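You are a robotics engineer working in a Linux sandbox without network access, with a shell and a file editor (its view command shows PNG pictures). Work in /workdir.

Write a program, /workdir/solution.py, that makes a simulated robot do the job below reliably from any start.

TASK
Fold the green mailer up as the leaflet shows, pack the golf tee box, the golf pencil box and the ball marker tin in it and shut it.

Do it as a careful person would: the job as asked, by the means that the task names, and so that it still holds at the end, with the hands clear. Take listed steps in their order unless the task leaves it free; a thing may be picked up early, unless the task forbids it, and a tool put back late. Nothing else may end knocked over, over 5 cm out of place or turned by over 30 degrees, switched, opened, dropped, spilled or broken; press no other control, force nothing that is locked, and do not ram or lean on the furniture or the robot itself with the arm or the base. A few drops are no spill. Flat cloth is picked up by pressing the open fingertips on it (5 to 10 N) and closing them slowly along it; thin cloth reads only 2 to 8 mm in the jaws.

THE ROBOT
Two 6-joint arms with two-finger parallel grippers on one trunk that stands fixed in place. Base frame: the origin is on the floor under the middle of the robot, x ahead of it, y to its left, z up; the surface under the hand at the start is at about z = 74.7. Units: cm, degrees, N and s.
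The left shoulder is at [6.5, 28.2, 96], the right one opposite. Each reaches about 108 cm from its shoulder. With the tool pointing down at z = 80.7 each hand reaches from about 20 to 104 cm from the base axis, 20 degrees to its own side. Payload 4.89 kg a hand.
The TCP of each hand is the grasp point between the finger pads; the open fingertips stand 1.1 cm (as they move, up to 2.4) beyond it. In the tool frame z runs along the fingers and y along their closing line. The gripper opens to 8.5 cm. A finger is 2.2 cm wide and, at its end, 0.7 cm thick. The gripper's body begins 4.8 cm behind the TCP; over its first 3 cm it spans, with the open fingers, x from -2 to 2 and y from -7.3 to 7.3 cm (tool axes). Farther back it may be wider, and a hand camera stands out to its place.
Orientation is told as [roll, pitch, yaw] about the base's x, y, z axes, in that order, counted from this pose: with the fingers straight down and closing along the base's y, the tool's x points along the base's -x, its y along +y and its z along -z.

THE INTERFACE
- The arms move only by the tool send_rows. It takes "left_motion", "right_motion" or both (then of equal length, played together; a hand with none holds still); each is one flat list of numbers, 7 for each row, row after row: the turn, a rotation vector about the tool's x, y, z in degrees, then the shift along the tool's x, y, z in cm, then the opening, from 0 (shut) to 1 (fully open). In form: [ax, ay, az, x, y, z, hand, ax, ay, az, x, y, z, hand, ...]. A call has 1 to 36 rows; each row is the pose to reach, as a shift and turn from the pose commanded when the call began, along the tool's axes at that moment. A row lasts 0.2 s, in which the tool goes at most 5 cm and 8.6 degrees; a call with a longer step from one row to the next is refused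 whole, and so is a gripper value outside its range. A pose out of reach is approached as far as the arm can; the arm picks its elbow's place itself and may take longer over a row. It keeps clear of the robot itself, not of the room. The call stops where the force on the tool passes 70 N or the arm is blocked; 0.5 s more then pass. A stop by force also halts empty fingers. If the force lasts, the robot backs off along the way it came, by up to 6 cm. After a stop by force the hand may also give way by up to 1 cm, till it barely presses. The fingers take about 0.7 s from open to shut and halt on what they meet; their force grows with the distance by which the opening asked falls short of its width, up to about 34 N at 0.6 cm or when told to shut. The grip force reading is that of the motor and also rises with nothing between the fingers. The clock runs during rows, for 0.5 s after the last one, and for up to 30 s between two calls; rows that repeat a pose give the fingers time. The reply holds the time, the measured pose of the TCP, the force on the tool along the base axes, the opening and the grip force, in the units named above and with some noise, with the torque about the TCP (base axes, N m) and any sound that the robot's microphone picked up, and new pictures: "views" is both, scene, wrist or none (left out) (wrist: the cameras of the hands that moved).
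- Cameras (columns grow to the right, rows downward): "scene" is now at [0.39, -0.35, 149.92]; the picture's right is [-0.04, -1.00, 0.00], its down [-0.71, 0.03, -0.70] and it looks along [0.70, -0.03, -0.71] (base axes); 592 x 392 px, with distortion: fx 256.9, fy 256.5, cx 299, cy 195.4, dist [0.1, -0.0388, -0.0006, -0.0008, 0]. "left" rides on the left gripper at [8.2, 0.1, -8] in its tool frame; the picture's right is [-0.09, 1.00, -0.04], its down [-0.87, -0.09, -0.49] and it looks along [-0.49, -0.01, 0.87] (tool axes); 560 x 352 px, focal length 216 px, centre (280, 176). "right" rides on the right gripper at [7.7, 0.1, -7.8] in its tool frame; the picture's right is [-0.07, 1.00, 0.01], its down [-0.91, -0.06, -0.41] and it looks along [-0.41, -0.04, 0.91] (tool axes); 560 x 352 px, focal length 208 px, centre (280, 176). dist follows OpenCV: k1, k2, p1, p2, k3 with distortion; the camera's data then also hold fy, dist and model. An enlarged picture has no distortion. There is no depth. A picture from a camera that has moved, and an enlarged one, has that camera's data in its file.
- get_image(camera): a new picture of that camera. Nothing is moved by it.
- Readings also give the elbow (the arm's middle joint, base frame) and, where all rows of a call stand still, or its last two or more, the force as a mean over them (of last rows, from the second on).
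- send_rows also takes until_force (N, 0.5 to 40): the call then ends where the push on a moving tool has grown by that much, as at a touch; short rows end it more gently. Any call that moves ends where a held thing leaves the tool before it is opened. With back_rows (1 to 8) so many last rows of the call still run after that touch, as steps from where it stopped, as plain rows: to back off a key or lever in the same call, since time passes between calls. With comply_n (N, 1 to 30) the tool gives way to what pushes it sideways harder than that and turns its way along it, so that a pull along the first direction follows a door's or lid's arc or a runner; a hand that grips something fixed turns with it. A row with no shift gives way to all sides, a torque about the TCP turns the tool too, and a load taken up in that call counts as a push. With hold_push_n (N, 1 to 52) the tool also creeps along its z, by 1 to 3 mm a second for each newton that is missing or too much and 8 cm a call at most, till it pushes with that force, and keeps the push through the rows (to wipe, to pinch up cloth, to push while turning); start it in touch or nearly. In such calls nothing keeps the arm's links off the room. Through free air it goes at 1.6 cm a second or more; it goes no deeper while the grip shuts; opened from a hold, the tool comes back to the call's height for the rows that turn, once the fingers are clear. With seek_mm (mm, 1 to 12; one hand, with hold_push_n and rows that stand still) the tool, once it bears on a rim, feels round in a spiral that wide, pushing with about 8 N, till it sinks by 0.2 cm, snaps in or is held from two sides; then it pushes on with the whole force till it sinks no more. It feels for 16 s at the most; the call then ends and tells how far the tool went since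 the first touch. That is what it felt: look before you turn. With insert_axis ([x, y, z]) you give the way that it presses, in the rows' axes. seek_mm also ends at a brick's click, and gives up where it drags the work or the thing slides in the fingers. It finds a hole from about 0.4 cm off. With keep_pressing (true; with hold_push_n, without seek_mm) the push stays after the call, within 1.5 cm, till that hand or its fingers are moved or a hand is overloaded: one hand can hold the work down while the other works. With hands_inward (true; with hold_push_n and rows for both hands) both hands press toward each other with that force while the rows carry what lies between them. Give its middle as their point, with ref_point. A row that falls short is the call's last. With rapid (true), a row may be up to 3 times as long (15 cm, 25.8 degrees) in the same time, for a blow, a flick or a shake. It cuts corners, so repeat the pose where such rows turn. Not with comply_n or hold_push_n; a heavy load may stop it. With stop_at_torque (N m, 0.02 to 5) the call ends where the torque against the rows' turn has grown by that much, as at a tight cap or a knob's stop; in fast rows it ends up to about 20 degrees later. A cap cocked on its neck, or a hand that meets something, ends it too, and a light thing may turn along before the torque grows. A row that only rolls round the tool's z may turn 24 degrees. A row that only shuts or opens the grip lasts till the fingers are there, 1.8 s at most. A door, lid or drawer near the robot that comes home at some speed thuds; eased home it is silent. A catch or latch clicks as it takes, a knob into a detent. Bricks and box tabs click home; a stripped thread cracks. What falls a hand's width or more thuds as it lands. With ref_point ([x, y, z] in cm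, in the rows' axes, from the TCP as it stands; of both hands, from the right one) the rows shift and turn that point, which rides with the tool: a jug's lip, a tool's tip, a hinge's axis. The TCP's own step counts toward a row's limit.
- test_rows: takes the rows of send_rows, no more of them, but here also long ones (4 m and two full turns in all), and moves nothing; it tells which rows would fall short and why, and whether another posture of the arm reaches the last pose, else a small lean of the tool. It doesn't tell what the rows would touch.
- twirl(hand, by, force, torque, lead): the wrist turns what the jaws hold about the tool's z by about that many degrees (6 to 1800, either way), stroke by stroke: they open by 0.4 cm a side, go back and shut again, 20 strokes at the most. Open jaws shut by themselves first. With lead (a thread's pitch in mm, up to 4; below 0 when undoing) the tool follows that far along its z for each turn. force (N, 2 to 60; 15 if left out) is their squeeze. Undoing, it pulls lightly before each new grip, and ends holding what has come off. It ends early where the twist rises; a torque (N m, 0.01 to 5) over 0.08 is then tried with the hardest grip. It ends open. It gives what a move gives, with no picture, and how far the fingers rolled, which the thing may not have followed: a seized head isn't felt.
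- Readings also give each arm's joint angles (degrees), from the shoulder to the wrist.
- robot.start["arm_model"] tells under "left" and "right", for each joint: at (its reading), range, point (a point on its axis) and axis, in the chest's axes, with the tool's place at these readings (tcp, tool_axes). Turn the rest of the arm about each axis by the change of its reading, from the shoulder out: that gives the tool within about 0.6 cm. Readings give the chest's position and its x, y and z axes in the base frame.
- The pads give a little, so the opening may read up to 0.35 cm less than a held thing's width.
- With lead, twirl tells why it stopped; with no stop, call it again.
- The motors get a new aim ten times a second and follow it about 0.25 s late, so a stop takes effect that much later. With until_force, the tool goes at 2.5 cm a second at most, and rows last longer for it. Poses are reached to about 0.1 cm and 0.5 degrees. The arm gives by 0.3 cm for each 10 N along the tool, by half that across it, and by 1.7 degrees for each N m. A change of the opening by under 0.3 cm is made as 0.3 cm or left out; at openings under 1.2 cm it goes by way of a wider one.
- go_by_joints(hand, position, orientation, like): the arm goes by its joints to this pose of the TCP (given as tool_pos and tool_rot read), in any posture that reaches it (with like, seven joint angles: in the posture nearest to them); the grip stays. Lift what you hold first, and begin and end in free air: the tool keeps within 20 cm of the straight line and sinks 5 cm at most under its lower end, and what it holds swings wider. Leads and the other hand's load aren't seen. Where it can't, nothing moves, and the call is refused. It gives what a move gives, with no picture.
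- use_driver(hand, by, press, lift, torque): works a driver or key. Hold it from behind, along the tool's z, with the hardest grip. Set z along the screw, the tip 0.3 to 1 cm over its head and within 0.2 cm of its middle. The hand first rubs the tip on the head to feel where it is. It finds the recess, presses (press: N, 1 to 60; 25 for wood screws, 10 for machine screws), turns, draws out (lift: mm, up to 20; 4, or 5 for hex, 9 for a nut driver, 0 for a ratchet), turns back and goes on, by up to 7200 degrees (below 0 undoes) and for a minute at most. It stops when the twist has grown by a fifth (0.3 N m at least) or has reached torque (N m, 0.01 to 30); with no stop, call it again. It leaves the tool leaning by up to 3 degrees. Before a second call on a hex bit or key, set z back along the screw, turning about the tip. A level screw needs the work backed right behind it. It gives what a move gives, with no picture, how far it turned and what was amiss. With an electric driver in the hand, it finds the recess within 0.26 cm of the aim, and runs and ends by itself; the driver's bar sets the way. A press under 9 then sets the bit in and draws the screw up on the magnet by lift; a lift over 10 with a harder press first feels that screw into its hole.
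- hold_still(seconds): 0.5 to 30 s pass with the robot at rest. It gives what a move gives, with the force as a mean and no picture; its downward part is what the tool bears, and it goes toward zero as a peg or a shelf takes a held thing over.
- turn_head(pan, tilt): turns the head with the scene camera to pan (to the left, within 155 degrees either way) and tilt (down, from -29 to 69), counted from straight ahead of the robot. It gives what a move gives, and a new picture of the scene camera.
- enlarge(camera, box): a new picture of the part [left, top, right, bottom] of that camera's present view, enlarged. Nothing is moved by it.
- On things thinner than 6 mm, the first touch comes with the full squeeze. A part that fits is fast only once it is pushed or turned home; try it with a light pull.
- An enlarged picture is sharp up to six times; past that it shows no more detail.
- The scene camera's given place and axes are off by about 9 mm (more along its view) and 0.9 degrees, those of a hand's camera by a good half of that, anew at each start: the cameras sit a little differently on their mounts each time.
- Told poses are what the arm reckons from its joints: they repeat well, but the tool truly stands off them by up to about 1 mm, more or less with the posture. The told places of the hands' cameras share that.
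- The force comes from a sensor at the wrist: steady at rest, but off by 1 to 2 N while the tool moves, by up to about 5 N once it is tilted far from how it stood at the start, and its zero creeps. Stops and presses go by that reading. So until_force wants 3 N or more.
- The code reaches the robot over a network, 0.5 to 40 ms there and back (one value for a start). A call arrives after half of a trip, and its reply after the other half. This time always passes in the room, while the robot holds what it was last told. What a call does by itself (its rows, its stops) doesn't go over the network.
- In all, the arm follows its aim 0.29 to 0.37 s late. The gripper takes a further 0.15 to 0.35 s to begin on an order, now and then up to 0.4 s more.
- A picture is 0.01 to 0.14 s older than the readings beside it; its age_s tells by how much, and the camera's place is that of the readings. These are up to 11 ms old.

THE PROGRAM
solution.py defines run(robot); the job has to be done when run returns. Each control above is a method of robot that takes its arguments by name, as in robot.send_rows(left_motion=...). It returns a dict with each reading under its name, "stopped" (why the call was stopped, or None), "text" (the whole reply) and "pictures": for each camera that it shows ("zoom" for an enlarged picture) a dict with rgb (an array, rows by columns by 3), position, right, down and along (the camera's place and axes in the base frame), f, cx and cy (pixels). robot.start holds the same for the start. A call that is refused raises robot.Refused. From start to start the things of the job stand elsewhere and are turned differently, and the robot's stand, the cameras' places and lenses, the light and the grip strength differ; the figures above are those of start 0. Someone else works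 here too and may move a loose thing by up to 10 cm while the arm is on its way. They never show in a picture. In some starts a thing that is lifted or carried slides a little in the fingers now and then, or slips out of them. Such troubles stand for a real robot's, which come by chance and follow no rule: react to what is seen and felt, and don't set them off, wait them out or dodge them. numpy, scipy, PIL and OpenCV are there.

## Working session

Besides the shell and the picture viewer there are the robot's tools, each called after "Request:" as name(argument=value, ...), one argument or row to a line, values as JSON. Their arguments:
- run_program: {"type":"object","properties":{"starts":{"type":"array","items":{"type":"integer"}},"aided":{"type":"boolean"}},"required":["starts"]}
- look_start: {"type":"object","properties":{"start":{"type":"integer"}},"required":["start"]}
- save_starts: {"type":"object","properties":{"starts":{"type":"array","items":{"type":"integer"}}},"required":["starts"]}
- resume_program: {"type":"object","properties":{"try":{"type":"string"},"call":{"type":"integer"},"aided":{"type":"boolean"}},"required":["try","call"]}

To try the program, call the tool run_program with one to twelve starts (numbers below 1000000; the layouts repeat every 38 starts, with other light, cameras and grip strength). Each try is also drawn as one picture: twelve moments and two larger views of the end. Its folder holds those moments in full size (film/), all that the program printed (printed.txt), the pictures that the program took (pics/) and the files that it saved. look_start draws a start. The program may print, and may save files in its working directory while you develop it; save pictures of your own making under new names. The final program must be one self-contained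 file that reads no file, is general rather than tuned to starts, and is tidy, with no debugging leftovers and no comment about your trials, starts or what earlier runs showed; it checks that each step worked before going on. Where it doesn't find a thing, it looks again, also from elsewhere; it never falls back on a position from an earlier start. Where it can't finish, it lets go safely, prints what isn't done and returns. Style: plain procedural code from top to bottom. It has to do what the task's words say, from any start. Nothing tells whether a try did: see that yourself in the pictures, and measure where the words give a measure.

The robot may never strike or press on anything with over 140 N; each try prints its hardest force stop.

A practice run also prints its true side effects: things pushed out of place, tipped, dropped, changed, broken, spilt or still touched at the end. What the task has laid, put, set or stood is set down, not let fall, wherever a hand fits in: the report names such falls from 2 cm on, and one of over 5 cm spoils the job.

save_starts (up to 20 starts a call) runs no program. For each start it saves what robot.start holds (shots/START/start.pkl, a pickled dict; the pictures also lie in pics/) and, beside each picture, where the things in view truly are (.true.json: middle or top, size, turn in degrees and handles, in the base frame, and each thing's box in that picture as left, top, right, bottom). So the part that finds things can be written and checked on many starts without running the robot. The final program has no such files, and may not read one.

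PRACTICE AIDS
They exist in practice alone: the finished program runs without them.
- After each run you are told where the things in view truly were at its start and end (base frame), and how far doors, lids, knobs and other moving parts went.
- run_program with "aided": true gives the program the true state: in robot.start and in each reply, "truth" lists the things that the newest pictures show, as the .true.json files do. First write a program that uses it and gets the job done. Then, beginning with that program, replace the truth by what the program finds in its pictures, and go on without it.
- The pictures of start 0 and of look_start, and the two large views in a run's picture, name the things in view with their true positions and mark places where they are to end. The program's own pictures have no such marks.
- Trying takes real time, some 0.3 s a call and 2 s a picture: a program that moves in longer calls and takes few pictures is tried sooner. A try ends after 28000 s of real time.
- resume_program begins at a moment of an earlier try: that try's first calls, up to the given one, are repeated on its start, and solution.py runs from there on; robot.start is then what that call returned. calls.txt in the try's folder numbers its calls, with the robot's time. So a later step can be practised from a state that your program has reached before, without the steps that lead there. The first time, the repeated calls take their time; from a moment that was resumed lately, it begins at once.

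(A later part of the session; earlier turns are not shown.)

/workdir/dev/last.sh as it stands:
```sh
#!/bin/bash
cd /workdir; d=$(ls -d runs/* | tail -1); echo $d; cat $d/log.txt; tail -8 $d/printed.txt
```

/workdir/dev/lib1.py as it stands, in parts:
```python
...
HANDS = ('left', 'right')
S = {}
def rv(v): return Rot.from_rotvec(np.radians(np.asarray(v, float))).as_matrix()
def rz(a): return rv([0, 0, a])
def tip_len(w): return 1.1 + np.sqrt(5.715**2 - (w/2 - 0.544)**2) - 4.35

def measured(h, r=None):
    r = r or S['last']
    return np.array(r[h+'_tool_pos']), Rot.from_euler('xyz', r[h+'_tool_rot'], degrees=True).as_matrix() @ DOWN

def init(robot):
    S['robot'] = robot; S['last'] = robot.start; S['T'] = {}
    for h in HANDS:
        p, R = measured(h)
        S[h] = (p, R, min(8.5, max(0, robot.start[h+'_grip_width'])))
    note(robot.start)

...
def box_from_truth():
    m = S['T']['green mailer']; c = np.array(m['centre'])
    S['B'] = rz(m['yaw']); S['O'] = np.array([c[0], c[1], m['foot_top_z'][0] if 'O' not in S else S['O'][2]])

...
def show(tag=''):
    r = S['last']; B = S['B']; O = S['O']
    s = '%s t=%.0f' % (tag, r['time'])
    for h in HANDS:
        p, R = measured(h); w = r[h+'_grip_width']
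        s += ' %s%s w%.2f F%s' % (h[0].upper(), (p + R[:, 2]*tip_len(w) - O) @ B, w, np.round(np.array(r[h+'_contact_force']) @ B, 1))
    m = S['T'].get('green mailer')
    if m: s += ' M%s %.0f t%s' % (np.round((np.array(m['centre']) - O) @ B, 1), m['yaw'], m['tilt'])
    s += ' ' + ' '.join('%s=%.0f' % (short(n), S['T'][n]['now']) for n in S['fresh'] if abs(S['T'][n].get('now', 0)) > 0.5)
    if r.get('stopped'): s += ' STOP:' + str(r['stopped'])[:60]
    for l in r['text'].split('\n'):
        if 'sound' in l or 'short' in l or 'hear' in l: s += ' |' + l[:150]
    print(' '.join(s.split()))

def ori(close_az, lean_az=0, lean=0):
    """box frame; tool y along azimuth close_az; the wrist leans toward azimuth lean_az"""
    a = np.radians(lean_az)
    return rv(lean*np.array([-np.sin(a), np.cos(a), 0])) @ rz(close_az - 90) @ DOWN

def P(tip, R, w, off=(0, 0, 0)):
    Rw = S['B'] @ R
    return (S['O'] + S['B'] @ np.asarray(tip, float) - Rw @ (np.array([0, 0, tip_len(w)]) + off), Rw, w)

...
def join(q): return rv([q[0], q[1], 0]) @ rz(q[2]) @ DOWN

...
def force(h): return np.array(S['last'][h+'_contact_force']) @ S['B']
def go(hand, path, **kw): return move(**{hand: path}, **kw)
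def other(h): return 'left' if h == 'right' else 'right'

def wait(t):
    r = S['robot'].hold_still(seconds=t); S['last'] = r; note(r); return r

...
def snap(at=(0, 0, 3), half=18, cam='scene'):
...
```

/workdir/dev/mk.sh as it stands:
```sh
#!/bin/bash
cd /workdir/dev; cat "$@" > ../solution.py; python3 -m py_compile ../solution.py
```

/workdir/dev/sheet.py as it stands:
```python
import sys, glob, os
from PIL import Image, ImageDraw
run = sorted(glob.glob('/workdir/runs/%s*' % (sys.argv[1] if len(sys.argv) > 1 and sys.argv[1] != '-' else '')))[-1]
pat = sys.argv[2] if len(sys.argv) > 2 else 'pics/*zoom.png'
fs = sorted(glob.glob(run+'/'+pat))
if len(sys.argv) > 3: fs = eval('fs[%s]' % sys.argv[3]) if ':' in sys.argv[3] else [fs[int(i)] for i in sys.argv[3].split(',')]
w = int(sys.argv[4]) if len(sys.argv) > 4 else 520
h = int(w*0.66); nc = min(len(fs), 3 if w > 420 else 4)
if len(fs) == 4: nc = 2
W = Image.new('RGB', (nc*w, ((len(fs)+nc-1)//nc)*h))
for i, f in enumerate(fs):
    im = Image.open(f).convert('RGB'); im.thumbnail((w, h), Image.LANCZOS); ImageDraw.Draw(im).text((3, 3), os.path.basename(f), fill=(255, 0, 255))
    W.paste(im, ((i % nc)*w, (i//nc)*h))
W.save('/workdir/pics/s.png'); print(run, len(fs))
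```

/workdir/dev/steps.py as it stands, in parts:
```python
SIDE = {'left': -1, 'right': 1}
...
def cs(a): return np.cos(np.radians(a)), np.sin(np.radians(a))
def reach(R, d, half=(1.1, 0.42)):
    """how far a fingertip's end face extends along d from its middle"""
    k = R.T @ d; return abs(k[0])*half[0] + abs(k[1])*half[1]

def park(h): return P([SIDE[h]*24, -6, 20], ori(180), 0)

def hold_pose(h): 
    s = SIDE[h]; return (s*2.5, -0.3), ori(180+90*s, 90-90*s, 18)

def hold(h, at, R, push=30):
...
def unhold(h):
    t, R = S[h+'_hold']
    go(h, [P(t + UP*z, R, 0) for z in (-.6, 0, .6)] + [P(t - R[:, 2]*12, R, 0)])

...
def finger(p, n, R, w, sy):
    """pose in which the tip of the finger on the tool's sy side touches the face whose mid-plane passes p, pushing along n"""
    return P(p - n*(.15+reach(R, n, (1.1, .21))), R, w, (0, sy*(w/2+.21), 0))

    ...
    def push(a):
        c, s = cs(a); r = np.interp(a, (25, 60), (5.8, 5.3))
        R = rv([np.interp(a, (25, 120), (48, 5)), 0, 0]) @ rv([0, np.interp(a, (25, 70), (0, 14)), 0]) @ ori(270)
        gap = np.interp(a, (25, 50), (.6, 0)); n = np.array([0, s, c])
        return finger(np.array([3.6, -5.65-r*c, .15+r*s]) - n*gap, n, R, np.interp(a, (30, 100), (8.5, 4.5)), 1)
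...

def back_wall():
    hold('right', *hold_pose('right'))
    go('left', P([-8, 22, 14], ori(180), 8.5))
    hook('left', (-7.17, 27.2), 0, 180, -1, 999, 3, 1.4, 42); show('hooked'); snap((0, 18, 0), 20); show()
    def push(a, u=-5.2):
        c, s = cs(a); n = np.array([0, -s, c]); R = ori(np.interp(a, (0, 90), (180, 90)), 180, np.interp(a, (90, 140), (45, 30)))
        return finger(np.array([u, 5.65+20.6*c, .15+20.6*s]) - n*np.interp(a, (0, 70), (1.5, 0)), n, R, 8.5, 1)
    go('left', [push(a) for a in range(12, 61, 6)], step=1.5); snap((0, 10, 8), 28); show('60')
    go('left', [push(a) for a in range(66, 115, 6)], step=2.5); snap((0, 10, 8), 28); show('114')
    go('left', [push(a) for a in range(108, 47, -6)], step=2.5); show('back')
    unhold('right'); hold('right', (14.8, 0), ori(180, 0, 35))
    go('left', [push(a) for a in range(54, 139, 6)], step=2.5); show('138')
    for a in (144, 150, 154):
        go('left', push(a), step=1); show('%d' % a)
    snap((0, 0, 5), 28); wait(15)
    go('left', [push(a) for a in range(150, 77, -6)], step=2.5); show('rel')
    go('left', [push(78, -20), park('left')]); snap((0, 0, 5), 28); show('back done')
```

Request:
resume_program(
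  try="017_start2",
  call=13,
  aided=true,
)

```text
start 2: the program ran to its end; ended at 165 s after 88 calls; force stops 0; side effects: none; picture: runs/018_start2/film.png
truly, at the start (base frame, cm): green mailer middle [65.8, 23.6, 75.0], turned -84.0 degrees; golf tee box middle [74.0, -23.8, 76.2], turned 24.0 degrees; green mailer inside top [66.2, 23.7, 75.2], turned -84.0 degrees; golf pencil box middle [77.2, -15.3, 76.0], turned -10.0 degrees; ball marker tin middle [74.9, -9.3, 76.2], turned 42.0 degrees; green mailer left front ear middle [55.5, 33.6, 75.0], turned to -0.0 degrees (shut 90.0, open 0.0); green mailer front wall middle [56.5, 22.7, 75.0], turned to 0.0 degrees (shut 90.0, open 0.0); green mailer left outer wall middle [64.5, 36.1, 75.0], turned to -0.0 degrees (shut 90.0, open 0.0); green mailer left wall top middle [64.1, 40.0, 75.0], turned to 0.0 degrees (shut 90.0, open 0.0); gift tray middle [75.8, -16.1, 75.4], turned 3.0 degrees; green mailer right front ear middle [57.8, 11.7, 75.0], turned to -0.0 degrees (shut 90.0, open 0.0); green mailer left inner wall middle [63.7, 43.9, 75.0], turned to 0.0 degrees (shut 90.0, open 0.0); green mailer left back ear middle [73.7, 35.5, 75.0], turned to 0.0 degrees (shut 90.0, open 0.0); green mailer back wall middle [75.0, 24.6, 75.0], turned to -0.0 degrees (shut 90.0, open 0.0); green mailer right outer wall middle [67.1, 11.2, 75.0], turned to -0.0 degrees (shut 90.0, open 0.0); green mailer right inner wall middle [67.9, 3.3, 75.0], turned to 0.0 degrees (shut 90.0, open 0.0)
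truly, at the end (base frame, cm): green mailer middle [66.2, 23.4, 75.0], turned -87.0 degrees; green mailer inside top [66.6, 23.4, 75.2], turned -87.0 degrees; golf pencil box middle [77.2, -15.3, 76.0], turned -10.0 degrees; ball marker tin middle [74.9, -9.3, 76.2], turned 42.0 degrees; green mailer right front ear middle [60.8, 12.0, 78.5], turned to -1.0 degrees (shut 90.0, open 0.0); green mailer front wall middle [60.1, 23.0, 78.6], turned to 82.6 degrees (shut 90.0, open 0.0); green mailer left lid wing middle [84.0, 34.8, 75.0], turned to 0.0 degrees (shut 90.0, open 0.0); green mailer right outer wall middle [67.0, 10.9, 75.0], turned to 0.0 degrees (shut 90.0, open 0.0); green mailer right wall top middle [67.2, 6.9, 75.0], turned to -0.0 degrees (shut 90.0, open 0.0); green mailer right back ear middle [76.0, 12.9, 75.0], turned to 0.0 degrees (shut 90.0, open 0.0); green mailer back wall middle [75.6, 23.9, 75.0], turned to -0.0 degrees (shut 90.0, open 0.0); green mailer lid middle [84.7, 24.5, 75.0], turned to 0.2 degrees (shut 90.0, open 0.0); green mailer left back ear middle [74.8, 34.9, 75.0], turned to 0.0 degrees (shut 90.0, open 0.0); green mailer right inner wall middle [67.4, 3.0, 75.0], turned to -0.0 degrees (shut 90.0, open 0.0); green mailer tuck flap middle [93.4, 25.0, 75.1], turned to 1.3 degrees (shut 90.0, open 0.0); green mailer left front ear middle [59.5, 34.0, 78.5], turned to -1.0 degrees (shut 90.0, open 0.0)
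truly, parts that move: green mailer left front ear turns from 90 (shut) to 0 (open) degrees: -0 at the start, -8.7 to -0 on the way, -1 at the end; green mailer front wall turns from 90 (shut) to 0 (open) degrees: 0 at the start, 0 to 139.3 on the way, 82.6 at the end; green mailer left outer wall turns from 90 (shut) to 0 (open) degrees: -0 at the start, -0 to -0 on the way, 0 at the end; green mailer left wall top turns from 90 (shut) to 0 (open) degrees: 0 at the start, 0 to 0 on the way, -0 at the end; green mailer right front ear turns from 90 (shut) to 0 (open) degrees: -0 at the start, -8.7 to -0 on the way, -1 at the end; green mailer left inner wall turns from 90 (shut) to 0 (open) degrees: 0 at the start, 0 to 0 on the way, -0 at the end; green mailer left back ear turns from 90 (shut) to 0 (open) degrees: 0 at the start, 0 to 0 on the way, 0 at the end; green mailer back wall turns from 90 (shut) to 0 (open) degrees: -0 at the start, -0 to 0.9 on the way, -0 at the end
```

```bash
cd /workdir; dev/last.sh
```

```text
runs/018_start2
  hook z -0.00 d 0.17 f 3.8
 [0.9 0.8 0.0][-4.5  1.9 -0.8] [-0.0 0.1 1.2][-1.  -0.2 -0.5] [-0.0 0.1 1.2][-0.4 -0.5 -0.3] [-0.0 0.1 1.2][-0.5  0.1 -1.1] [-0.0 0.1 1.2][ 0.1  0.5 -1.7] [-0.0 0.1 1.2][-0.2  0.7 -1.7]
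hooked t=76 L[-2.18 25.92 3.93] w8.53 F[-0.2 0.7 -1.7] R[ 2.59 -0.36 0.49] w0.00 F[ 3. -1.7 37.6] M[0. 0.1 0.1] -84 t0 TF=1 FW=83 RFE=-1 LFE=-1
[-0.0 0.1 1.2][-0.2  0.7 -1.7]
  hook z -0.00 d 0.11 f 5.1
hooked t=97 L[-2.2 25.96 3.93] w8.53 F[-0.2 0.2 -1.6] R[ 2.57 -0.31 0.49] w0.00 F[ 2.6 -2. 39.2] M[0. 0.1 0.1] -85 t0 TF=1 FW=83 RFE=-1 LFE=-1
[-0.0 0.2 0.8][-0.2  0.2 -1.6]
  hook z -0.02 d 0.08 f 5.9
hooked t=118 L[-2.28 25.97 3.9 ] w8.53 F[-0.1 -0.1 -1.5] R[ 2.59 -0.29 0.49] w0.00 F[ 4.3 -3.9 40.4] M[ 0.1 -0. 0.1] -85 t0 TF=1 FW=83 RFE=-1 LFE=-1
[-0.0 0.1 1.2][-0.1 -0.1 -1.5]
  hook z -0.05 d 0.29 f 5.4
hooked t=140 L[-1.99 25.97 3.81] w8.53 F[ 0.3 0.4 -1.3] R[ 2.58 -0.32 0.48] w0.00 F[ 3.4 -1.9 39.3] M[0.1 0.1 0.1] -86 t0 FW=83 RFE=-1 LFE=-1
[0.0 -0.0 0.5][ 0.3  0.4 -1.3]
  hook z -0.03 d 0.08 f 5.7
hooked t=161 L[-2.25 25.95 3.92] w8.53 F[ 0.1 0.6 -0.8] R[ 2.61 -0.35 0.5 ] w0.00 F[ 3.7 -1.4 39.3] M[0. 0. 0.1] -87 t0 TF=1 FW=83 RFE=-1 LFE=-1
[-0.0 0.2 1.3][ 0.1  0.6 -0.8]
```

```bash
cd /workdir/dev
python3 - <<'E'
s=open('steps.py').read()
a=s.index("def back_wall():"); b=s.index("    def push(a, u=-5.2)")
s=s[:a]+'''def handle(h, w=0, tilt=0, up=0):
    """the hand on the front wall, which is tipped outward by tilt about its crease and raised by up"""
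    s = SIDE[h]; T = rv([tilt, 0, 0])
    return P(np.array([s*4.4, -5.65, .15+up]) + T @ [0, 0, 4.3], T @ ori(180+90*s, 90-90*s, 12), w)

def take(h, tilt=0):
    go(h, [handle(h, 5, tilt, 9), handle(h, 5, tilt)], step=3); go(h, [handle(h, 2.5, tilt), handle(h, 1, tilt)] + [handle(h, 0, tilt)]*3)

def leave(h, tilt=0):
    go(h, [handle(h, 0, tilt), handle(h, 2, tilt), handle(h, 5, tilt), handle(h, 5, tilt, 8)], step=3)

def back_wall():
    take('right', 7); show('take')
    R = ori(180, 180, 55)
    def jaw(u, z, w=8.5): return P([u, 26.3, z], R, w, (0, w/2, 0))
    go('left', [jaw(-9, 12), jaw(-8.3, 1.3)])
    go('right', handle('right', 0, 30), turn=4); snap((0, 12, 3), 30); show('tilt')
    go('left', jaw(-4.7, 1.3), step=2)
    go('right', handle('right', 0, 12), turn=4); snap((0, 12, 3), 30); show('down')
    go('left', [jaw(-4.7, 1.3, w) for w in np.linspace(8, 1.8, 12)]); snap((0, 12, 3), 30); show('pinch')
    leave('right', 12); snap((0, 12, 3), 30); show('left')
    hold('right', *hold_pose('right'), 20); snap((0, 12, 3), 30); show('held')
    go('left', [jaw(-4.7, 1.3, w) for w in np.linspace(2.3, 8.5, 12)])
'''+s[b:]
open('steps.py','w').write(s)
E
cat > r1.py <<'E'
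def run(robot):
    init(robot); box_from_truth()
    back_wall()
E
./mk.sh lib1.py steps.py r1.py
```

```text
(no output)
```

Request:
resume_program(
  try="017_start2",
  call=13,
  aided=true,
)

```text
start 2: the program ran to its end; ended at 128 s after 38 calls; force stops 0; side effects: gift right side is still touched; gift right roll is still touched; picture: runs/019_start2/film.png
truly, at the start (base frame, cm): green mailer middle [65.8, 23.6, 75.0], turned -84.0 degrees; golf tee box middle [74.0, -23.8, 76.2], turned 24.0 degrees; green mailer inside top [66.2, 23.7, 75.2], turned -84.0 degrees; golf pencil box middle [77.2, -15.3, 76.0], turned -10.0 degrees; ball marker tin middle [74.9, -9.3, 76.2], turned 42.0 degrees; green mailer left front ear middle [55.5, 33.6, 75.0], turned to -0.0 degrees (shut 90.0, open 0.0); green mailer front wall middle [56.5, 22.7, 75.0], turned to 0.0 degrees (shut 90.0, open 0.0); green mailer left outer wall middle [64.5, 36.1, 75.0], turned to -0.0 degrees (shut 90.0, open 0.0); green mailer left wall top middle [64.1, 40.0, 75.0], turned to 0.0 degrees (shut 90.0, open 0.0); gift tray middle [75.8, -16.1, 75.4], turned 3.0 degrees; green mailer right front ear middle [57.8, 11.7, 75.0], turned to -0.0 degrees (shut 90.0, open 0.0); green mailer left inner wall middle [63.7, 43.9, 75.0], turned to 0.0 degrees (shut 90.0, open 0.0); green mailer left back ear middle [73.7, 35.5, 75.0], turned to 0.0 degrees (shut 90.0, open 0.0); green mailer back wall middle [75.0, 24.6, 75.0], turned to -0.0 degrees (shut 90.0, open 0.0); green mailer right outer wall middle [67.1, 11.2, 75.0], turned to -0.0 degrees (shut 90.0, open 0.0); green mailer right inner wall middle [67.9, 3.3, 75.0], turned to 0.0 degrees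 (shut 90.0, open 0.0)
truly, at the end (base frame, cm): green mailer middle [65.9, 23.7, 75.0], turned -83.0 degrees; golf tee box middle [74.0, -23.8, 76.2], turned 24.0 degrees; green mailer inside top [66.3, 23.8, 75.2], turned -83.0 degrees; golf pencil box middle [77.2, -15.3, 76.0], turned -10.0 degrees; ball marker tin middle [74.9, -9.3, 76.2], turned 42.0 degrees; green mailer right wall top middle [68.0, 7.4, 75.0], turned to 0.5 degrees (shut 90.0, open 0.0); green mailer right outer wall middle [67.5, 11.3, 75.0], turned to -0.0 degrees (shut 90.0, open 0.0); green mailer right inner wall middle [68.5, 3.5, 75.0], turned to -0.0 degrees (shut 90.0, open 0.0); green mailer right front ear middle [60.9, 12.0, 78.4], turned to -1.0 degrees (shut 90.0, open 0.0); green mailer right back ear middle [76.4, 13.9, 75.0], turned to 0.1 degrees (shut 90.0, open 0.0); green mailer front wall middle [59.6, 22.9, 78.6], turned to 78.2 degrees (shut 90.0, open 0.0); green mailer back wall middle [75.2, 24.9, 75.0], turned to -0.0 degrees (shut 90.0, open 0.0); green mailer right lid wing middle [85.5, 15.7, 75.0], turned to 0.1 degrees (shut 90.0, open 0.0); green mailer left front ear middle [58.2, 33.9, 78.4], turned to -1.0 degrees (shut 90.0, open 0.0); green mailer left inner wall middle [63.4, 44.0, 75.0], turned to -0.0 degrees (shut 90.0, open 0.0); green mailer left wall top middle [63.9, 40.1, 75.0], turned to -0.0 degrees (shut 90.0, open 0.0)
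truly, parts that move: green mailer left front ear turns from 90 (shut) to 0 (open) degrees: -0 at the start, -1 to -0 on the way, -1 at the end; green mailer front wall turns from 90 (shut) to 0 (open) degrees: 0 at the start, 0 to 83 on the way, 78.2 at the end; green mailer left outer wall turns from 90 (shut) to 0 (open) degrees: -0 at the start, -0 to -0 on the way, 0 at the end; green mailer left wall top turns from 90 (shut) to 0 (open) degrees: 0 at the start, 0 to 0 on the way, -0 at the end; green mailer right front ear turns from 90 (shut) to 0 (open) degrees: -0 at the start, -1 to -0 on the way, -1 at the end; green mailer left inner wall turns from 90 (shut) to 0 (open) degrees: 0 at the start, 0 to 0 on the way, -0 at the end; green mailer left back ear turns from 90 (shut) to 0 (open) degrees: 0 at the start, 0 to 0 on the way, 0 at the end; green mailer back wall turns from 90 (shut) to 0 (open) degrees: -0 at the start, -0 to -0 on the way, -0 at the end
```

```bash
cd /workdir; dev/last.sh; python3 dev/sheet.py
```

```text
runs/019_start2
take t=56 L[-24.12 -5.59 19.99] w0.00 F[-0.1 0.3 -0.5] R[ 4.39 -6.23 4.48] w0.29 F[ 0.7 0.4 -0.3] M[-0.1 0. 0.1] -83 t0 FW=83 RFE=-1 LFE=-1
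tilt t=62 L[-5.85 26.17 4.75] w8.53 F[ 0.1 0.4 -2. ] R[ 4.39 -7.85 3.95] w0.29 F[2.2 1.7 2.3] M[-0.1 0. 0.1] -83 t0 FW=60 RFE=-1 LFE=-1
down t=65 L[-2.25 26.06 4.78] w8.53 F[-0.3 0. -1.9] R[ 4.45 -6.6 4.44] w0.29 F[0.1 0.3 3.8] M[-0. -0.1 0.1] -83 t0 FW=78 RFE=-1 LFE=-1
pinch t=68 L[-4.16 26.1 2.06] w1.83 F[ 0.5 0.4 -1.5] R[ 4.48 -6.56 4.43] w0.29 F[ 1.7 -0.2 3. ] M[-0. -0.1 0.1] -83 t0 FW=78 RFE=-1 LFE=-1
left t=70 L[-4.14 26.12 2.03] w1.83 F[ 0.1 0.4 -2. ] R[ 4.37 -6.61 12.36] w4.99 F[1. 1.6 0.1] M[-0.1 -0.1 0.1] -83 t0 FW=78 RFE=-1 LFE=-1
held t=75 L[-4.13 26.09 2.05] w1.83 F[-0.2 0.2 -2.2] R[ 2.53 -0.32 0.49] w0.00 F[ 1. -1.9 20.5] M[-0.1 0. 0.1] -83 t0 FW=78 RFE=-1 LFE=-1
60 t=83 L[-3.6 12.56 19.18] w8.53 F[ 0.1 0.8 -1.6] R[ 2.53 -0.31 0.49] w0.00 F[ 1. -1.8 20.4] M[-0.1 0. 0.1] -83 t0 FW=78 RFE=-1 LFE=-1
114 t=86 L[-5.24 -6.76 19.23] w8.53 F[-0.1 0.6 -1.1] R[ 2.52 -0.31 0.49] w0.00 F[ 0.5 -1.3 19.5] M[-0.1 0. 0.1] -83 t0 FW=78 RFE=-1 LFE=-1
back t=88 L[-3.04 16.73 16.9 ] w8.53 F[-0. 0.5 -1.6] R[ 2.52 -0.31 0.49] w0.00 F[ 0.6 -2.3 21. ] M[-0.1 0. 0.1] -83 t0 FW=78 RFE=-1 LFE=-1
138 t=101 L[ -5.24 -13.81 14.47] w8.53 F[ 0.4 0.2 -0.9] R[14.81 0.02 0.32] w0.00 F[ 2.9 0.7 30.9] M[-0.1 0. 0.1] -83 t0 RFE=-1 LFE=-1 FW=78
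144 t=103 L[ -5.25 -15.19 12.85] w8.53 F[-0.5 0.3 -0.5] R[14.81 0.02 0.32] w0.00 F[ 2.1 0. 31.2] M[-0.1 0. 0.1] -83 t0 RFE=-1 LFE=-1 FW=78
150 t=104 L[ -5.25 -16.47 11.13] w8.53 F[-0.4 0.6 -0.9] R[14.81 0.02 0.32] w0.00 F[ 2.4 0.1 31.2] M[-0.1 0. 0.1] -83 t0 RFE=-1 LFE=-1 FW=78
154 t=105 L[ -5.22 -17.21 9.89] w8.53 F[ 0.3 0.8 -1. ] R[14.81 0.02 0.32] w0.00 F[ 2.5 0.3 31.5] M[-0.1 0. 0.1] -83 t0 RFE=-1 LFE=-1 FW=78
rel t=124 L[-4.55 5.88 20.92] w8.53 F[-0.2 -0.3 -1.4] R[14.8 0.02 0.32] w0.00 F[ 1.1 -0. 31.9] M[-0.1 0. 0.1] -83 t0 RFE=-1 FW=78 LFE=-1
back done t=128 L[-24.02 -6.06 20.06] w0.00 F[-0.1 0.1 0.5] R[14.8 0.03 0.32] w0.00 F[ 2.1 0.6 30.8] M[-0.1 0. 0.1] -83 t0 RFE=-1 FW=78 LFE=-1
/workdir/runs/019_start2 9
```

View /workdir/pics/s.png

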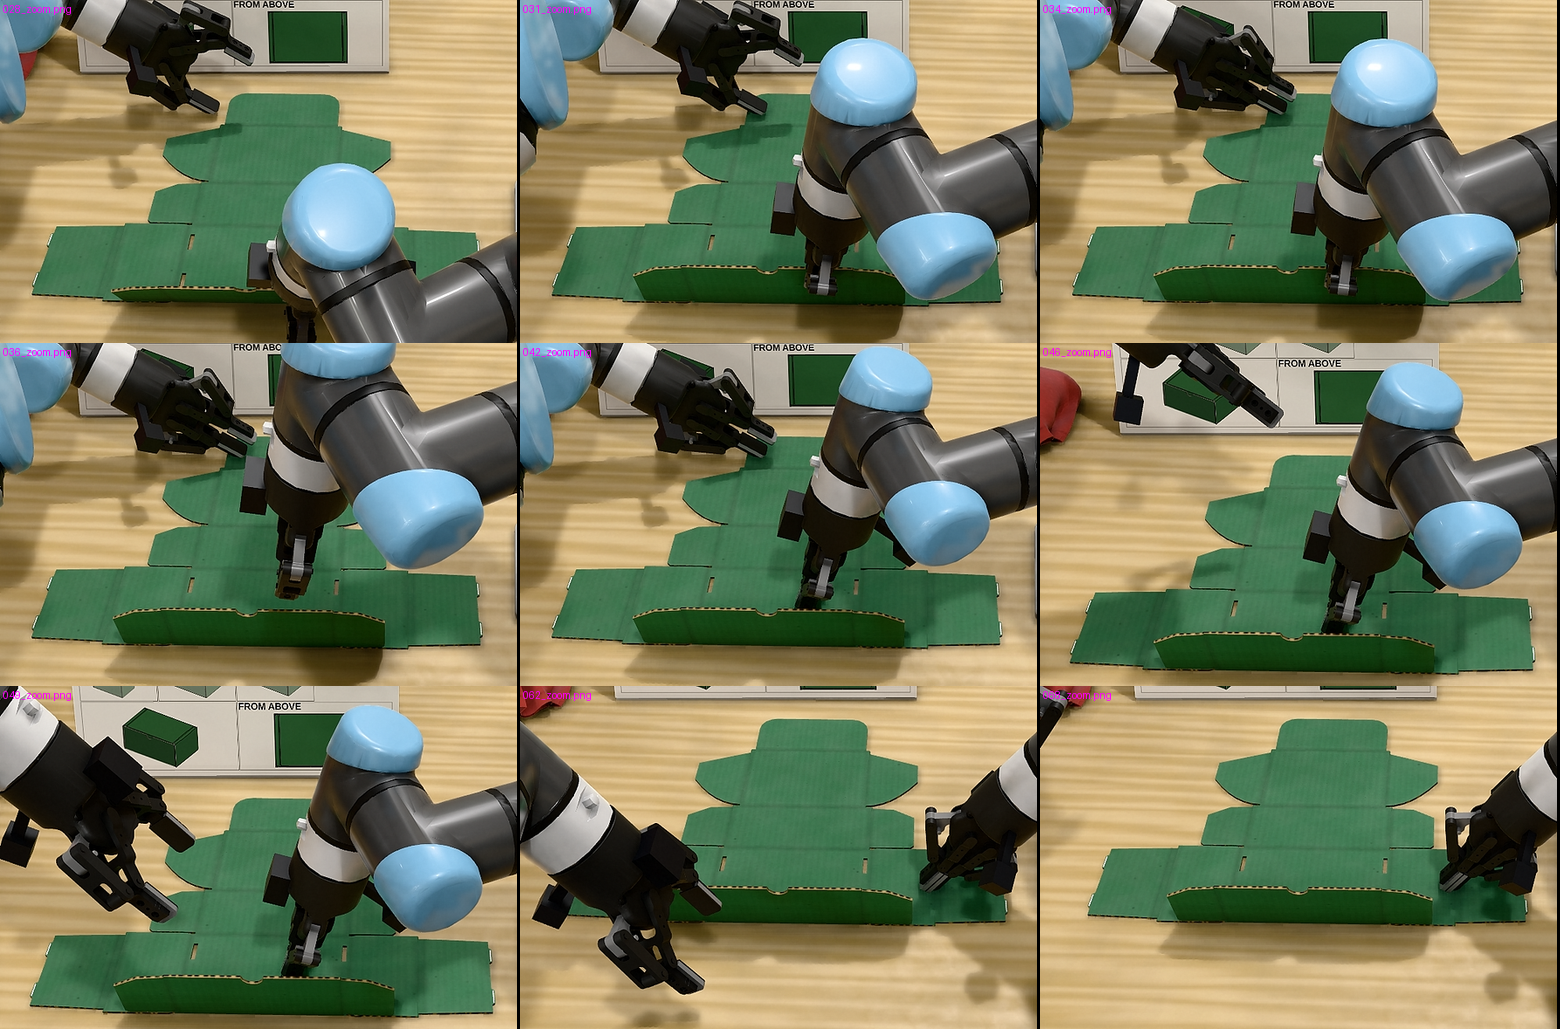

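```bash
cd /workdir/dev; python3 - <<'E'
s=open('steps.py').read()
s=s.replace('''def handle(h, w=0, tilt=0, up=0):''','''def handle(h, w=0, tilt=0, up=0, roll=0):''')
s=s.replace('''    return P(np.array([s*4.4, -5.65, .15+up]) + T @ [0, 0, 4.3], T @ ori(180+90*s, 90-90*s, 12), w)''',
'''    Q = rv([0, s*roll, 0]); c = np.array([s*24, 0, 0])
    return P(c + Q @ (np.array([s*4.4, -5.65, .15+up]) + T @ [0, 0, 4.3] - c), Q @ T @ ori(180+90*s, 90-90*s, 12), w)''')
s=s.replace("go('right', handle('right', 0, 30), turn=4)","go('right', handle('right', 0, 7, 0, 12), step=1.5)").replace("go('right', handle('right', 0, 12), turn=4)","go('right', handle('right', 0, 12), step=1.5)")
open('steps.py','w').write(s)
E
./mk.sh lib1.py steps.py r1.py
```

```text
(no output)
```

Request:
resume_program(
  try="017_start2",
  call=13,
  aided=true,
)

```text
start 2: the program ran to its end; ended at 129 s after 39 calls; force stops 0; side effects: gift right side is still touched; picture: runs/020_start2/film.png
truly, at the start (base frame, cm): green mailer middle [65.8, 23.6, 75.0], turned -84.0 degrees; golf tee box middle [74.0, -23.8, 76.2], turned 24.0 degrees; green mailer inside top [66.2, 23.7, 75.2], turned -84.0 degrees; golf pencil box middle [77.2, -15.3, 76.0], turned -10.0 degrees; ball marker tin middle [74.9, -9.3, 76.2], turned 42.0 degrees; green mailer left front ear middle [55.5, 33.6, 75.0], turned to -0.0 degrees (shut 90.0, open 0.0); green mailer front wall middle [56.5, 22.7, 75.0], turned to 0.0 degrees (shut 90.0, open 0.0); green mailer left outer wall middle [64.5, 36.1, 75.0], turned to -0.0 degrees (shut 90.0, open 0.0); green mailer left wall top middle [64.1, 40.0, 75.0], turned to 0.0 degrees (shut 90.0, open 0.0); gift tray middle [75.8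, -16.1, 75.4], turned 3.0 degrees; green mailer right front ear middle [57.8, 11.7, 75.0], turned to -0.0 degrees (shut 90.0, open 0.0); green mailer left inner wall middle [63.7, 43.9, 75.0], turned to 0.0 degrees (shut 90.0, open 0.0); green mailer left back ear middle [73.7, 35.5, 75.0], turned to 0.0 degrees (shut 90.0, open 0.0); green mailer back wall middle [75.0, 24.6, 75.0], turned to -0.0 degrees (shut 90.0, open 0.0); green mailer right outer wall middle [67.1, 11.2, 75.0], turned to -0.0 degrees (shut 90.0, open 0.0); green mailer right inner wall middle [67.9, 3.3, 75.0], turned to 0.0 degrees (shut 90.0, open 0.0)
truly, at the end (base frame, cm): green mailer middle [63.7, 22.2, 75.0], turned -64.0 degrees; golf tee box middle [74.0, -23.8, 76.2], turned 24.0 degrees; green mailer inside top [64.1, 22.4, 75.2], turned -64.0 degrees; golf pencil box middle [77.2, -15.3, 76.0], turned -10.0 degrees; ball marker tin middle [74.9, -9.3, 76.2], turned 42.0 degrees; green mailer right wall top middle [70.9, 7.4, 75.0], turned to 0.8 degrees (shut 90.0, open 0.0); green mailer right outer wall middle [69.2, 10.9, 75.0], turned to -0.0 degrees (shut 90.0, open 0.0); green mailer right front ear middle [62.6, 9.4, 78.4], turned to -0.6 degrees (shut 90.0, open 0.0); green mailer right inner wall middle [72.6, 3.8, 75.1], turned to 0.9 degrees (shut 90.0, open 0.0); green mailer right back ear middle [74.3, 15.1, 78.4], turned to 0.1 degrees (shut 90.0, open 0.0); green mailer front wall middle [57.8, 19.4, 78.5], turned to 75.8 degrees (shut 90.0, open 0.0); green mailer right lid wing middle [75.9, 16.6, 87.5], turned to -13.6 degrees (shut 90.0, open 0.0); green mailer back wall middle [69.6, 25.0, 78.6], turned to 76.1 degrees (shut 90.0, open 0.0); green mailer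 left lid wing middle [66.3, 35.0, 87.5], turned to 1.4 degrees (shut 90.0, open 0.0); green mailer lid middle [70.8, 25.6, 87.6], turned to 8.4 degrees (shut 90.0, open 0.0); green mailer left inner wall middle [54.8, 40.6, 75.0], turned to 0.0 degrees (shut 90.0, open 0.0)
truly, parts that move: green mailer left front ear turns from 90 (shut) to 0 (open) degrees: -0 at the start, -1 to -0 on the way, -0.9 at the end; green mailer front wall turns from 90 (shut) to 0 (open) degrees: 0 at the start, 0 to 83 on the way, 75.8 at the end; green mailer left outer wall turns from 90 (shut) to 0 (open) degrees: -0 at the start, -0.7 to -0 on the way, 0 at the end; green mailer left wall top turns from 90 (shut) to 0 (open) degrees: 0 at the start, 0 to 0 on the way, -0 at the end; green mailer right front ear turns from 90 (shut) to 0 (open) degrees: -0 at the start, -1 to -0 on the way, -0.6 at the end; green mailer left inner wall turns from 90 (shut) to 0 (open) degrees: 0 at the start, 0 to 0 on the way, 0 at the end; green mailer left back ear turns from 90 (shut) to 0 (open) degrees: 0 at the start, 0 to 0 on the way, 0 at the end; green mailer back wall turns from 90 (shut) to 0 (open) degrees: -0 at the start, -0.2 to 92 on the way, 76.1 at the end
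```

```bash
cd /workdir; dev/last.sh | sed 's/R\[[^]]*\] w0.00 F\[[^]]*\]//'; python3 dev/sheet.py - 'pics/*zoom.png' 0:9 430
```

```text
runs/020_start2
take t=56 L[-24.12 -5.59 19.99] w0.00 F[-0.2 0.2 -0.5] R[ 4.45 -6.25 4.48] w0.29 F[ 0.7 0.5 -0.3] M[-0.1 0. 0.1] -83 t0 FW=83 RFE=-1 LFE=-1
tilt t=62 L[-5.84 26.19 4.73] w8.53 F[ 0.7 0.1 -1.8] R[ 5.7 -6.25 8.53] w0.29 F[1.1 0.8 0.5] M[ 0.3 -0.1 4.7] -83 t13 FW=78 RFE=-1 ROW=2 RWT=1 LFE=-1 RIW=1
down t=64 L[-2.24 26.14 4.79] w8.53 F[-0.4 0. -2.2] R[ 4.45 -6.53 4.43] w0.32 F[1.6 0.7 0.1] M[0. 0. 0.6] -84 t5 FW=82 RFE=-1 L=1 ROW=1 RWT=1 RLW=1 LFE=-1 BW=1 RIW=1
pinch t=68 L[-4.08 26.13 2.04] w2.44 F[ 0.5 -0.1 -1.8] R[ 4.33 -6.51 4.6 ] w0.32 F[0.1 0.3 3.8] M[-0.4 -0.1 1. ] -83 t5 TF=-4 FW=82 RFE=-1 L=-1 ROW=2 RWT=1 LFE=-1 RIW=1 RLW=1 BW=1
  stop stopped in row 6 (left hand): the held thing left the tool; the commanded pose is now the 
left t=71 L[-4.21 26.32 2. ] w1.83 F[ 0.2 -0. -2.2] R[ 4.36 -6.6 12.4 ] w4.99 F[0.6 0.6 0.5] M[-0.2 0. 2.3] -83 t9 FW=78 RFE=-1 LFE=-1 ROW=2 RLW=1
held t=76 L[-4.21 26.29 2.07] w2.23 F[-1.2 0.6 -2.1]  M[-0.4 0.1 0.1] -83 t0 TF=-9 FW=78 ROW=1 RFE=-1 L=1 BW=8 RBE=1 RWT=1 LFE=-1
60 t=83 L[-3.64 12.7 19.28] w8.53 F[-0.8 1.3 -2.7]  M[-0.3 0.1 0.1] -84 t0 TF=2 FW=78 BW=55 RFE=-1 L=11 RBE=1 RWT=1 LFE=-1
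114 t=86 L[-5.25 -6.37 19.66] w8.55 F[1.2 8.9 6.2]  M[-0.6 -0.5 0.1] -65 t0 FW=76 BW=92 TF=-2 RFE=-1 RBE=1 L=22 RLW=1 RWT=1 LFE=-1
back t=89 L[-3.43 16.99 17.3 ] w8.64 F[-8.4 3.6 5.9]  M[-0.3 -0.3 0.1] -68 t0 TF=5 FW=76 L=20 RFE=-1 BW=40 RBE=1 RWT=1 RLW=1 LFE=-1
138 t=101 L[ -5.23 -13.7 14.52] w8.53 F[ 0.3 -0.3 1.4]  M[ 1.1 -2.4 0.1] -64 t0 RWT=1 RFE=-1 RIW=1 RBE=1 LLW=2 TF=2 LFE=-1 L=19 FW=76
144 t=103 L[ -5.16 -15.12 12.92] w8.53 F[ 0.6 -0.3 2.3]  M[ 1.1 -2.4 0.1] -64 t0 RWT=1 RFE=-1 RIW=1 RBE=1 LLW=6 RLW=-11 TF=2 LFE=-1 L=21 FW=76
150 t=104 L[ -5.23 -16.32 11.21] w8.53 F[ 0.5 -0.1 2.1]  M[ 1.1 -2.4 0.1] -64 t0 RWT=1 RFE=-1 RIW=1 RBE=1 LLW=8 RLW=-21 LFE=-1 TF=2 L=21 FW=76
154 t=105 L[ -5.18 -17.13 9.96] w8.55 F[ 1. -0. 2.1]  M[ 1.1 -2.4 0.1] -64 t0 RWT=1 RFE=-1 RIW=1 LLW=9 RLW=-28 LFE=-1 TF=2 L=21 FW=76
rel t=124 L[-4.5 5.94 20.92] w8.47 F[-0.4 -0.2 -1.5]  M[ 1.1 -2.4 0.1] -64 t0 TF=1 RWT=1 RFE=-1 RIW=1 L=8 LLW=1 FW=76 RLW=-14 BW=76
back done t=129 L[-24.06 -5.96 19.87] w0.00 F[-0.1 0.4 0.5]  M[ 1.1 -2.4 0.1] -64 t0 RWT=1 RFE=-1 RIW=1 FW=76 RLW=-14 BW=76 LLW=1 L=8
/workdir/runs/020_start2 9
```

View /workdir/pics/s.png

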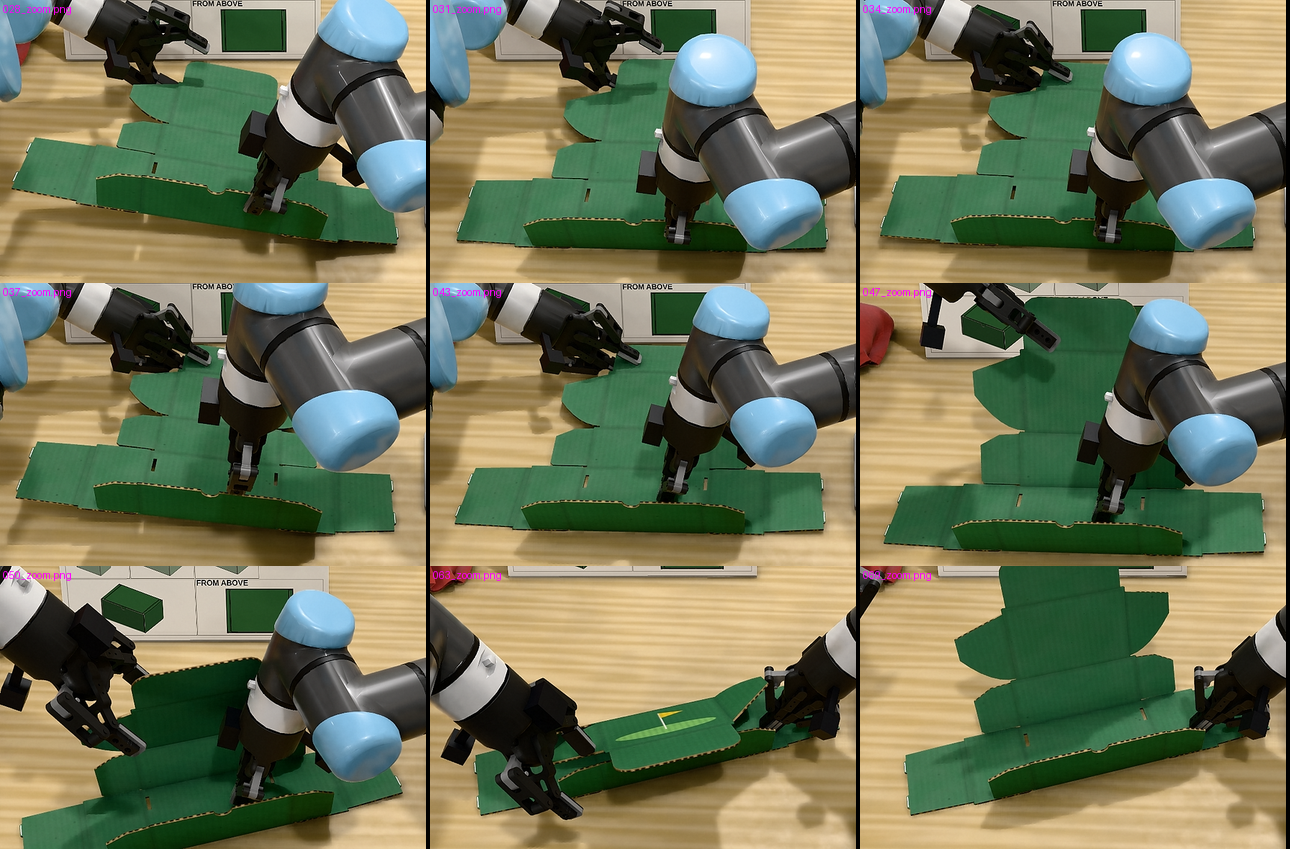

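```bash
cd /workdir/dev; python3 - <<'E'
s=open('steps.py').read()
s=s[:s.index('def back_wall')]+'''def back_wall():
    take('right', 7)
    R = ori(180, 180, 55)
    def jaw(u, z, w=8.5): return P([u, 26.3, z], R, w, (0, w/2, 0))
    go('left', [jaw(-9, 12), jaw(-8.3, 1.3)])
    go('right', handle('right', 0, 7, 0, 12), step=1.5)
    go('left', jaw(-4.7, 1.3), step=2)
    go('right', handle('right', 0, 12), step=1.5)
    go('left', [jaw(-4.7, 1.3, w) for w in np.linspace(8, 2.0, 12)]); show('pinch')
    leave('right', 12)
    hold('right', (3, -1), ori(270, 0, 18), 20); show('held')
    go('left', [jaw(-4.7, 1.3, w) for w in np.linspace(2.5, 8.5, 12)])
    def push(a, u=-5.2):
        c, s = cs(a); n = np.array([0, -s, c]); R = ori(np.interp(a, (0, 90), (180, 90)), 180, np.interp(a, (90, 140), (45, 30)))
        return finger(np.array([u, 5.65+20.6*c, .15+20.6*s]) - n*np.interp(a, (0, 70), (1.5, 0)), n, R, 8.5, 1)
    go('left', [push(a) for a in range(12, 73, 6)], step=2); show('72')
    go('left', [push(a) for a in range(66, 29, -6)], step=2.5); show('back')
    unhold('right'); hold('right', (14.8, 0), ori(180, 0, 42), 20)
    go('left', [push(a) for a in range(36, 139, 6)], step=2.5); show('138')
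    for a in (144, 150, 155):
        go('left', push(a), step=1); snap((0, 4, 4), 5); show('%d' % a)
    snap((0, 0, 5), 28); wait(15)
    go('left', [push(a) for a in range(150, 77, -6)], step=2.5); show('rel')
    go('left', [push(78, -20), park('left')]); unhold('right'); go('right', park('right')); snap((0, 0, 5), 28); show('back done')

def ears(h):
    s = SIDE[h]
    for t in (-1, 1):
        def push(a, back=0, out=0):
            c, sn = cs(a); n = np.array([-s*sn, -t*c, 0])
            R = rz(-s*np.interp(a, (60, 140), (0, 12))*(t > 0)) @ ori(180, 90-90*s, 50)
            return P(np.array([s*(8.5+3.6*c+out), t*(5.65-3.6*sn), 2.2]) - n*(.15+back+reach(R, n)), R, 0)
        go(h, [push(0, 1.5, 7), push(0, 1.5)])
        go(h, [push(a) for a in range(0, 151, 10)], step=1); snap((0, 0, 5), 22); show('ear'); wait(8)
        go(h, [push(a) for a in range(140, 49, -15)] + [push(50, 0, 7)], step=2); show('ear rel')

def side(h):
    s = SIDE[h]; o = other(h)
    def rod(u, z, lean, v=-2): return P([s*u, v, z], ori(180, 90-90*s, lean), 0)
    go(h, [rod(26.5, 10, 55), rod(26.5, 1.5, 55)])
    go(o, handle(o, 0, 0, 0, 7), step=1.5); show('roll')
    go(h, rod(21.6, 1.5, 55), step=2)
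    go(o, handle(o, 0, 0, -.3), step=1); snap((0, 0, 5), 28); show('down')
    def push(hinge, r, a, lean, v, gap=0):
        c, sn = cs(a); n = np.array([-s*sn, 0, c]); R = ori(180, 90-90*s, lean)
        return P(np.array([s*(hinge[0]+r*c), v, hinge[1]+r*sn]) - n*(.15+gap+reach(R, n)), R, 0)
    go(h, [push((8.83, .15), 12.6, a, np.interp(a, (40, 90), (55, 40)), -2, np.interp(a, (0, 40), (1.5, 0))) for a in range(18, 91, 6)], step=1.5); snap((0, 0, 5), 22); show('up')
    go(h, [push((np.interp(a, (90, 180), (8.83, 8.4)), np.interp(a, (90, 180), (8.1, 7.9))), 4.4, a, np.interp(a, (90, 180), (40, 10)), np.interp(a, (90, 180), (-2, -.5))) for a in range(100, 181, 10)], step=1); snap((0, 0, 5), 22); show('over')
    def jaws(ui, uo, z): return P([s*(ui+uo)/2, -.5, z], ori(180), uo-ui)
    go(h, [jaws(ui, uo, 8.3) for ui, uo in zip(np.linspace(4, 5.2, 8), np.linspace(4.5, 10, 8))]); show('open')
    go(h, [jaws(5.6, 10, 6.5), jaws(6.2, 9.8, 4.8)], step=.5); snap((0, 0, 5), 22); show('descend')
    go(h, [jaws(7, 9.3, 3.6)], step=.3); show('w2.3')
    for w in (1.5, 1.0, 0):
        go(h, [jaws(8.49-w/2, 8.49+w/2, 3.6)]*3); show('w%.1f' % w)
    go(h, [jaws(7, 10, 3.6)]*4 + [jaws(7, 10, 12), park(h)]); snap((0, 0, 5), 22); show('side done')
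'''
open('steps.py','w').write(s)
s=open('lib1.py').read()
s=s.replace("""    for h in HANDS:
        p, R = measured(h); w = r[h+'_grip_width']
        s += ' %s%s w%.2f F%s' % (h[0].upper(), (p + R[:, 2]*tip_len(w) - O) @ B, w, np.round(np.array(r[h+'_contact_force']) @ B, 1))""","""    for h in HANDS:
        s += ' %s w%.2f F%s' % (h[0].upper(), r[h+'_grip_width'], ','.join('%.0f' % x for x in force(h)))""")
s=s.replace("s = '%s t=%.0f' % (tag, r['time'])","s = '%s #%d' % (tag, S.get('calls', 0))").replace("> 0.5)","> 2.5)").replace("hold_still(seconds=t);","hold_still(seconds=t); S['calls'] = S.get('calls', 0)+1;")
s=s.replace("np.round((np.array(m['centre']) - O) @ B, 1)","','.join('%.1f' % x for x in (np.array(m['centre']) - O) @ B)")
open('lib1.py','w').write(s)
E
cat > r1.py <<'E'
def run(robot):
    init(robot); box_from_truth(); S['calls'] = 13
    back_wall(); box_from_truth()
    take('right', 8); go('right', handle('right', 0, 0, -.3)); show('take')
    ears('left'); side('left')
E
./mk.sh lib1.py steps.py r1.py
```

```text
(no output)
```

Request:
resume_program(
  try="017_start2",
  call=13,
  aided=true,
)

```text
start 2: the program ran to its end; ended at 214 s after 68 calls; force stops 0; side effects: gift front is still touched; picture: runs/021_start2/film.png
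truly, at the start (base frame, cm): green mailer middle [65.8, 23.6, 75.0], turned -84.0 degrees; golf tee box middle [74.0, -23.8, 76.2], turned 24.0 degrees; green mailer inside top [66.2, 23.7, 75.2], turned -84.0 degrees; golf pencil box middle [77.2, -15.3, 76.0], turned -10.0 degrees; ball marker tin middle [74.9, -9.3, 76.2], turned 42.0 degrees; green mailer left front ear middle [55.5, 33.6, 75.0], turned to -0.0 degrees (shut 90.0, open 0.0); green mailer front wall middle [56.5, 22.7, 75.0], turned to 0.0 degrees (shut 90.0, open 0.0); green mailer left outer wall middle [64.5, 36.1, 75.0], turned to -0.0 degrees (shut 90.0, open 0.0); green mailer left wall top middle [64.1, 40.0, 75.0], turned to 0.0 degrees (shut 90.0, open 0.0); gift tray middle [75.8, -16.1, 75.4], turned 3.0 degrees; green mailer right front ear middle [57.8, 11.7, 75.0], turned to -0.0 degrees (shut 90.0, open 0.0); green mailer left inner wall middle [63.7, 43.9, 75.0], turned to 0.0 degrees (shut 90.0, open 0.0); green mailer left back ear middle [73.7, 35.5, 75.0], turned to 0.0 degrees (shut 90.0, open 0.0); green mailer back wall middle [75.0, 24.6, 75.0], turned to -0.0 degrees (shut 90.0, open 0.0); green mailer right outer wall middle [67.1, 11.2, 75.0], turned to -0.0 degrees (shut 90.0, open 0.0); green mailer right inner wall middle [67.9, 3.3, 75.0], turned to 0.0 degrees (shut 90.0, open 0.0)
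truly, at the end (base frame, cm): green mailer middle [65.9, 23.7, 75.0], turned -85.0 degrees; golf tee box middle [74.0, -23.8, 76.2], turned 24.0 degrees; green mailer inside top [66.3, 23.8, 75.2], turned -85.0 degrees; golf pencil box middle [77.2, -15.3, 76.0], turned -10.0 degrees; ball marker tin middle [74.9, -9.3, 76.2], turned 42.0 degrees; green mailer front wall middle [60.3, 23.3, 78.6], turned to 89.7 degrees (shut 90.0, open 0.0); green mailer right front ear middle [61.2, 12.3, 78.5], turned to -0.8 degrees (shut 90.0, open 0.0); green mailer right outer wall middle [67.0, 11.3, 75.0], turned to 0.5 degrees (shut 90.0, open 0.0); green mailer left front ear middle [62.1, 32.0, 78.5], turned to 88.5 degrees (shut 90.0, open 0.0); green mailer back wall middle [73.2, 24.4, 78.3], turned to 63.4 degrees (shut 90.0, open 0.0); green mailer right wall top middle [67.3, 7.3, 75.1], turned to 1.2 degrees (shut 90.0, open 0.0); green mailer right back ear middle [74.1, 13.4, 78.1], turned to -1.0 degrees (shut 90.0, open 0.0); green mailer left inner wall middle [65.1, 33.9, 82.9], turned to 65.3 degrees (shut 90.0, open 0.0); green mailer left outer wall middle [65.0, 34.9, 77.9], turned to 50.9 degrees (shut 90.0, open 0.0); green mailer left back ear middle [70.2, 33.1, 79.3], turned to 78.4 degrees (shut 90.0, open 0.0); green mailer lid middle [76.5, 24.6, 86.8], turned to 9.0 degrees (shut 90.0, open 0.0)
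truly, parts that move: green mailer left front ear turns from 90 (shut) to 0 (open) degrees: -0 at the start, -1 to 151.1 on the way, 88.5 at the end; green mailer front wall turns from 90 (shut) to 0 (open) degrees: 0 at the start, 0 to 90.2 on the way, 89.7 at the end; green mailer left outer wall turns from 90 (shut) to 0 (open) degrees: -0 at the start, -0 to 90.2 on the way, 50.9 at the end; green mailer left wall top turns from 90 (shut) to 0 (open) degrees: 0 at the start, 0 to 75.8 on the way, 37.9 at the end; green mailer right front ear turns from 90 (shut) to 0 (open) degrees: -0 at the start, -1 to -0 on the way, -0.8 at the end; green mailer left inner wall turns from 90 (shut) to 0 (open) degrees: 0 at the start, 0 to 108.7 on the way, 65.3 at the end; green mailer left back ear turns from 90 (shut) to 0 (open) degrees: 0 at the start, -1.1 to 133.2 on the way, 78.4 at the end; green mailer back wall turns from 90 (shut) to 0 (open) degrees: -0 at the start, -0 to 81.9 on the way, 63.4 at the end
```

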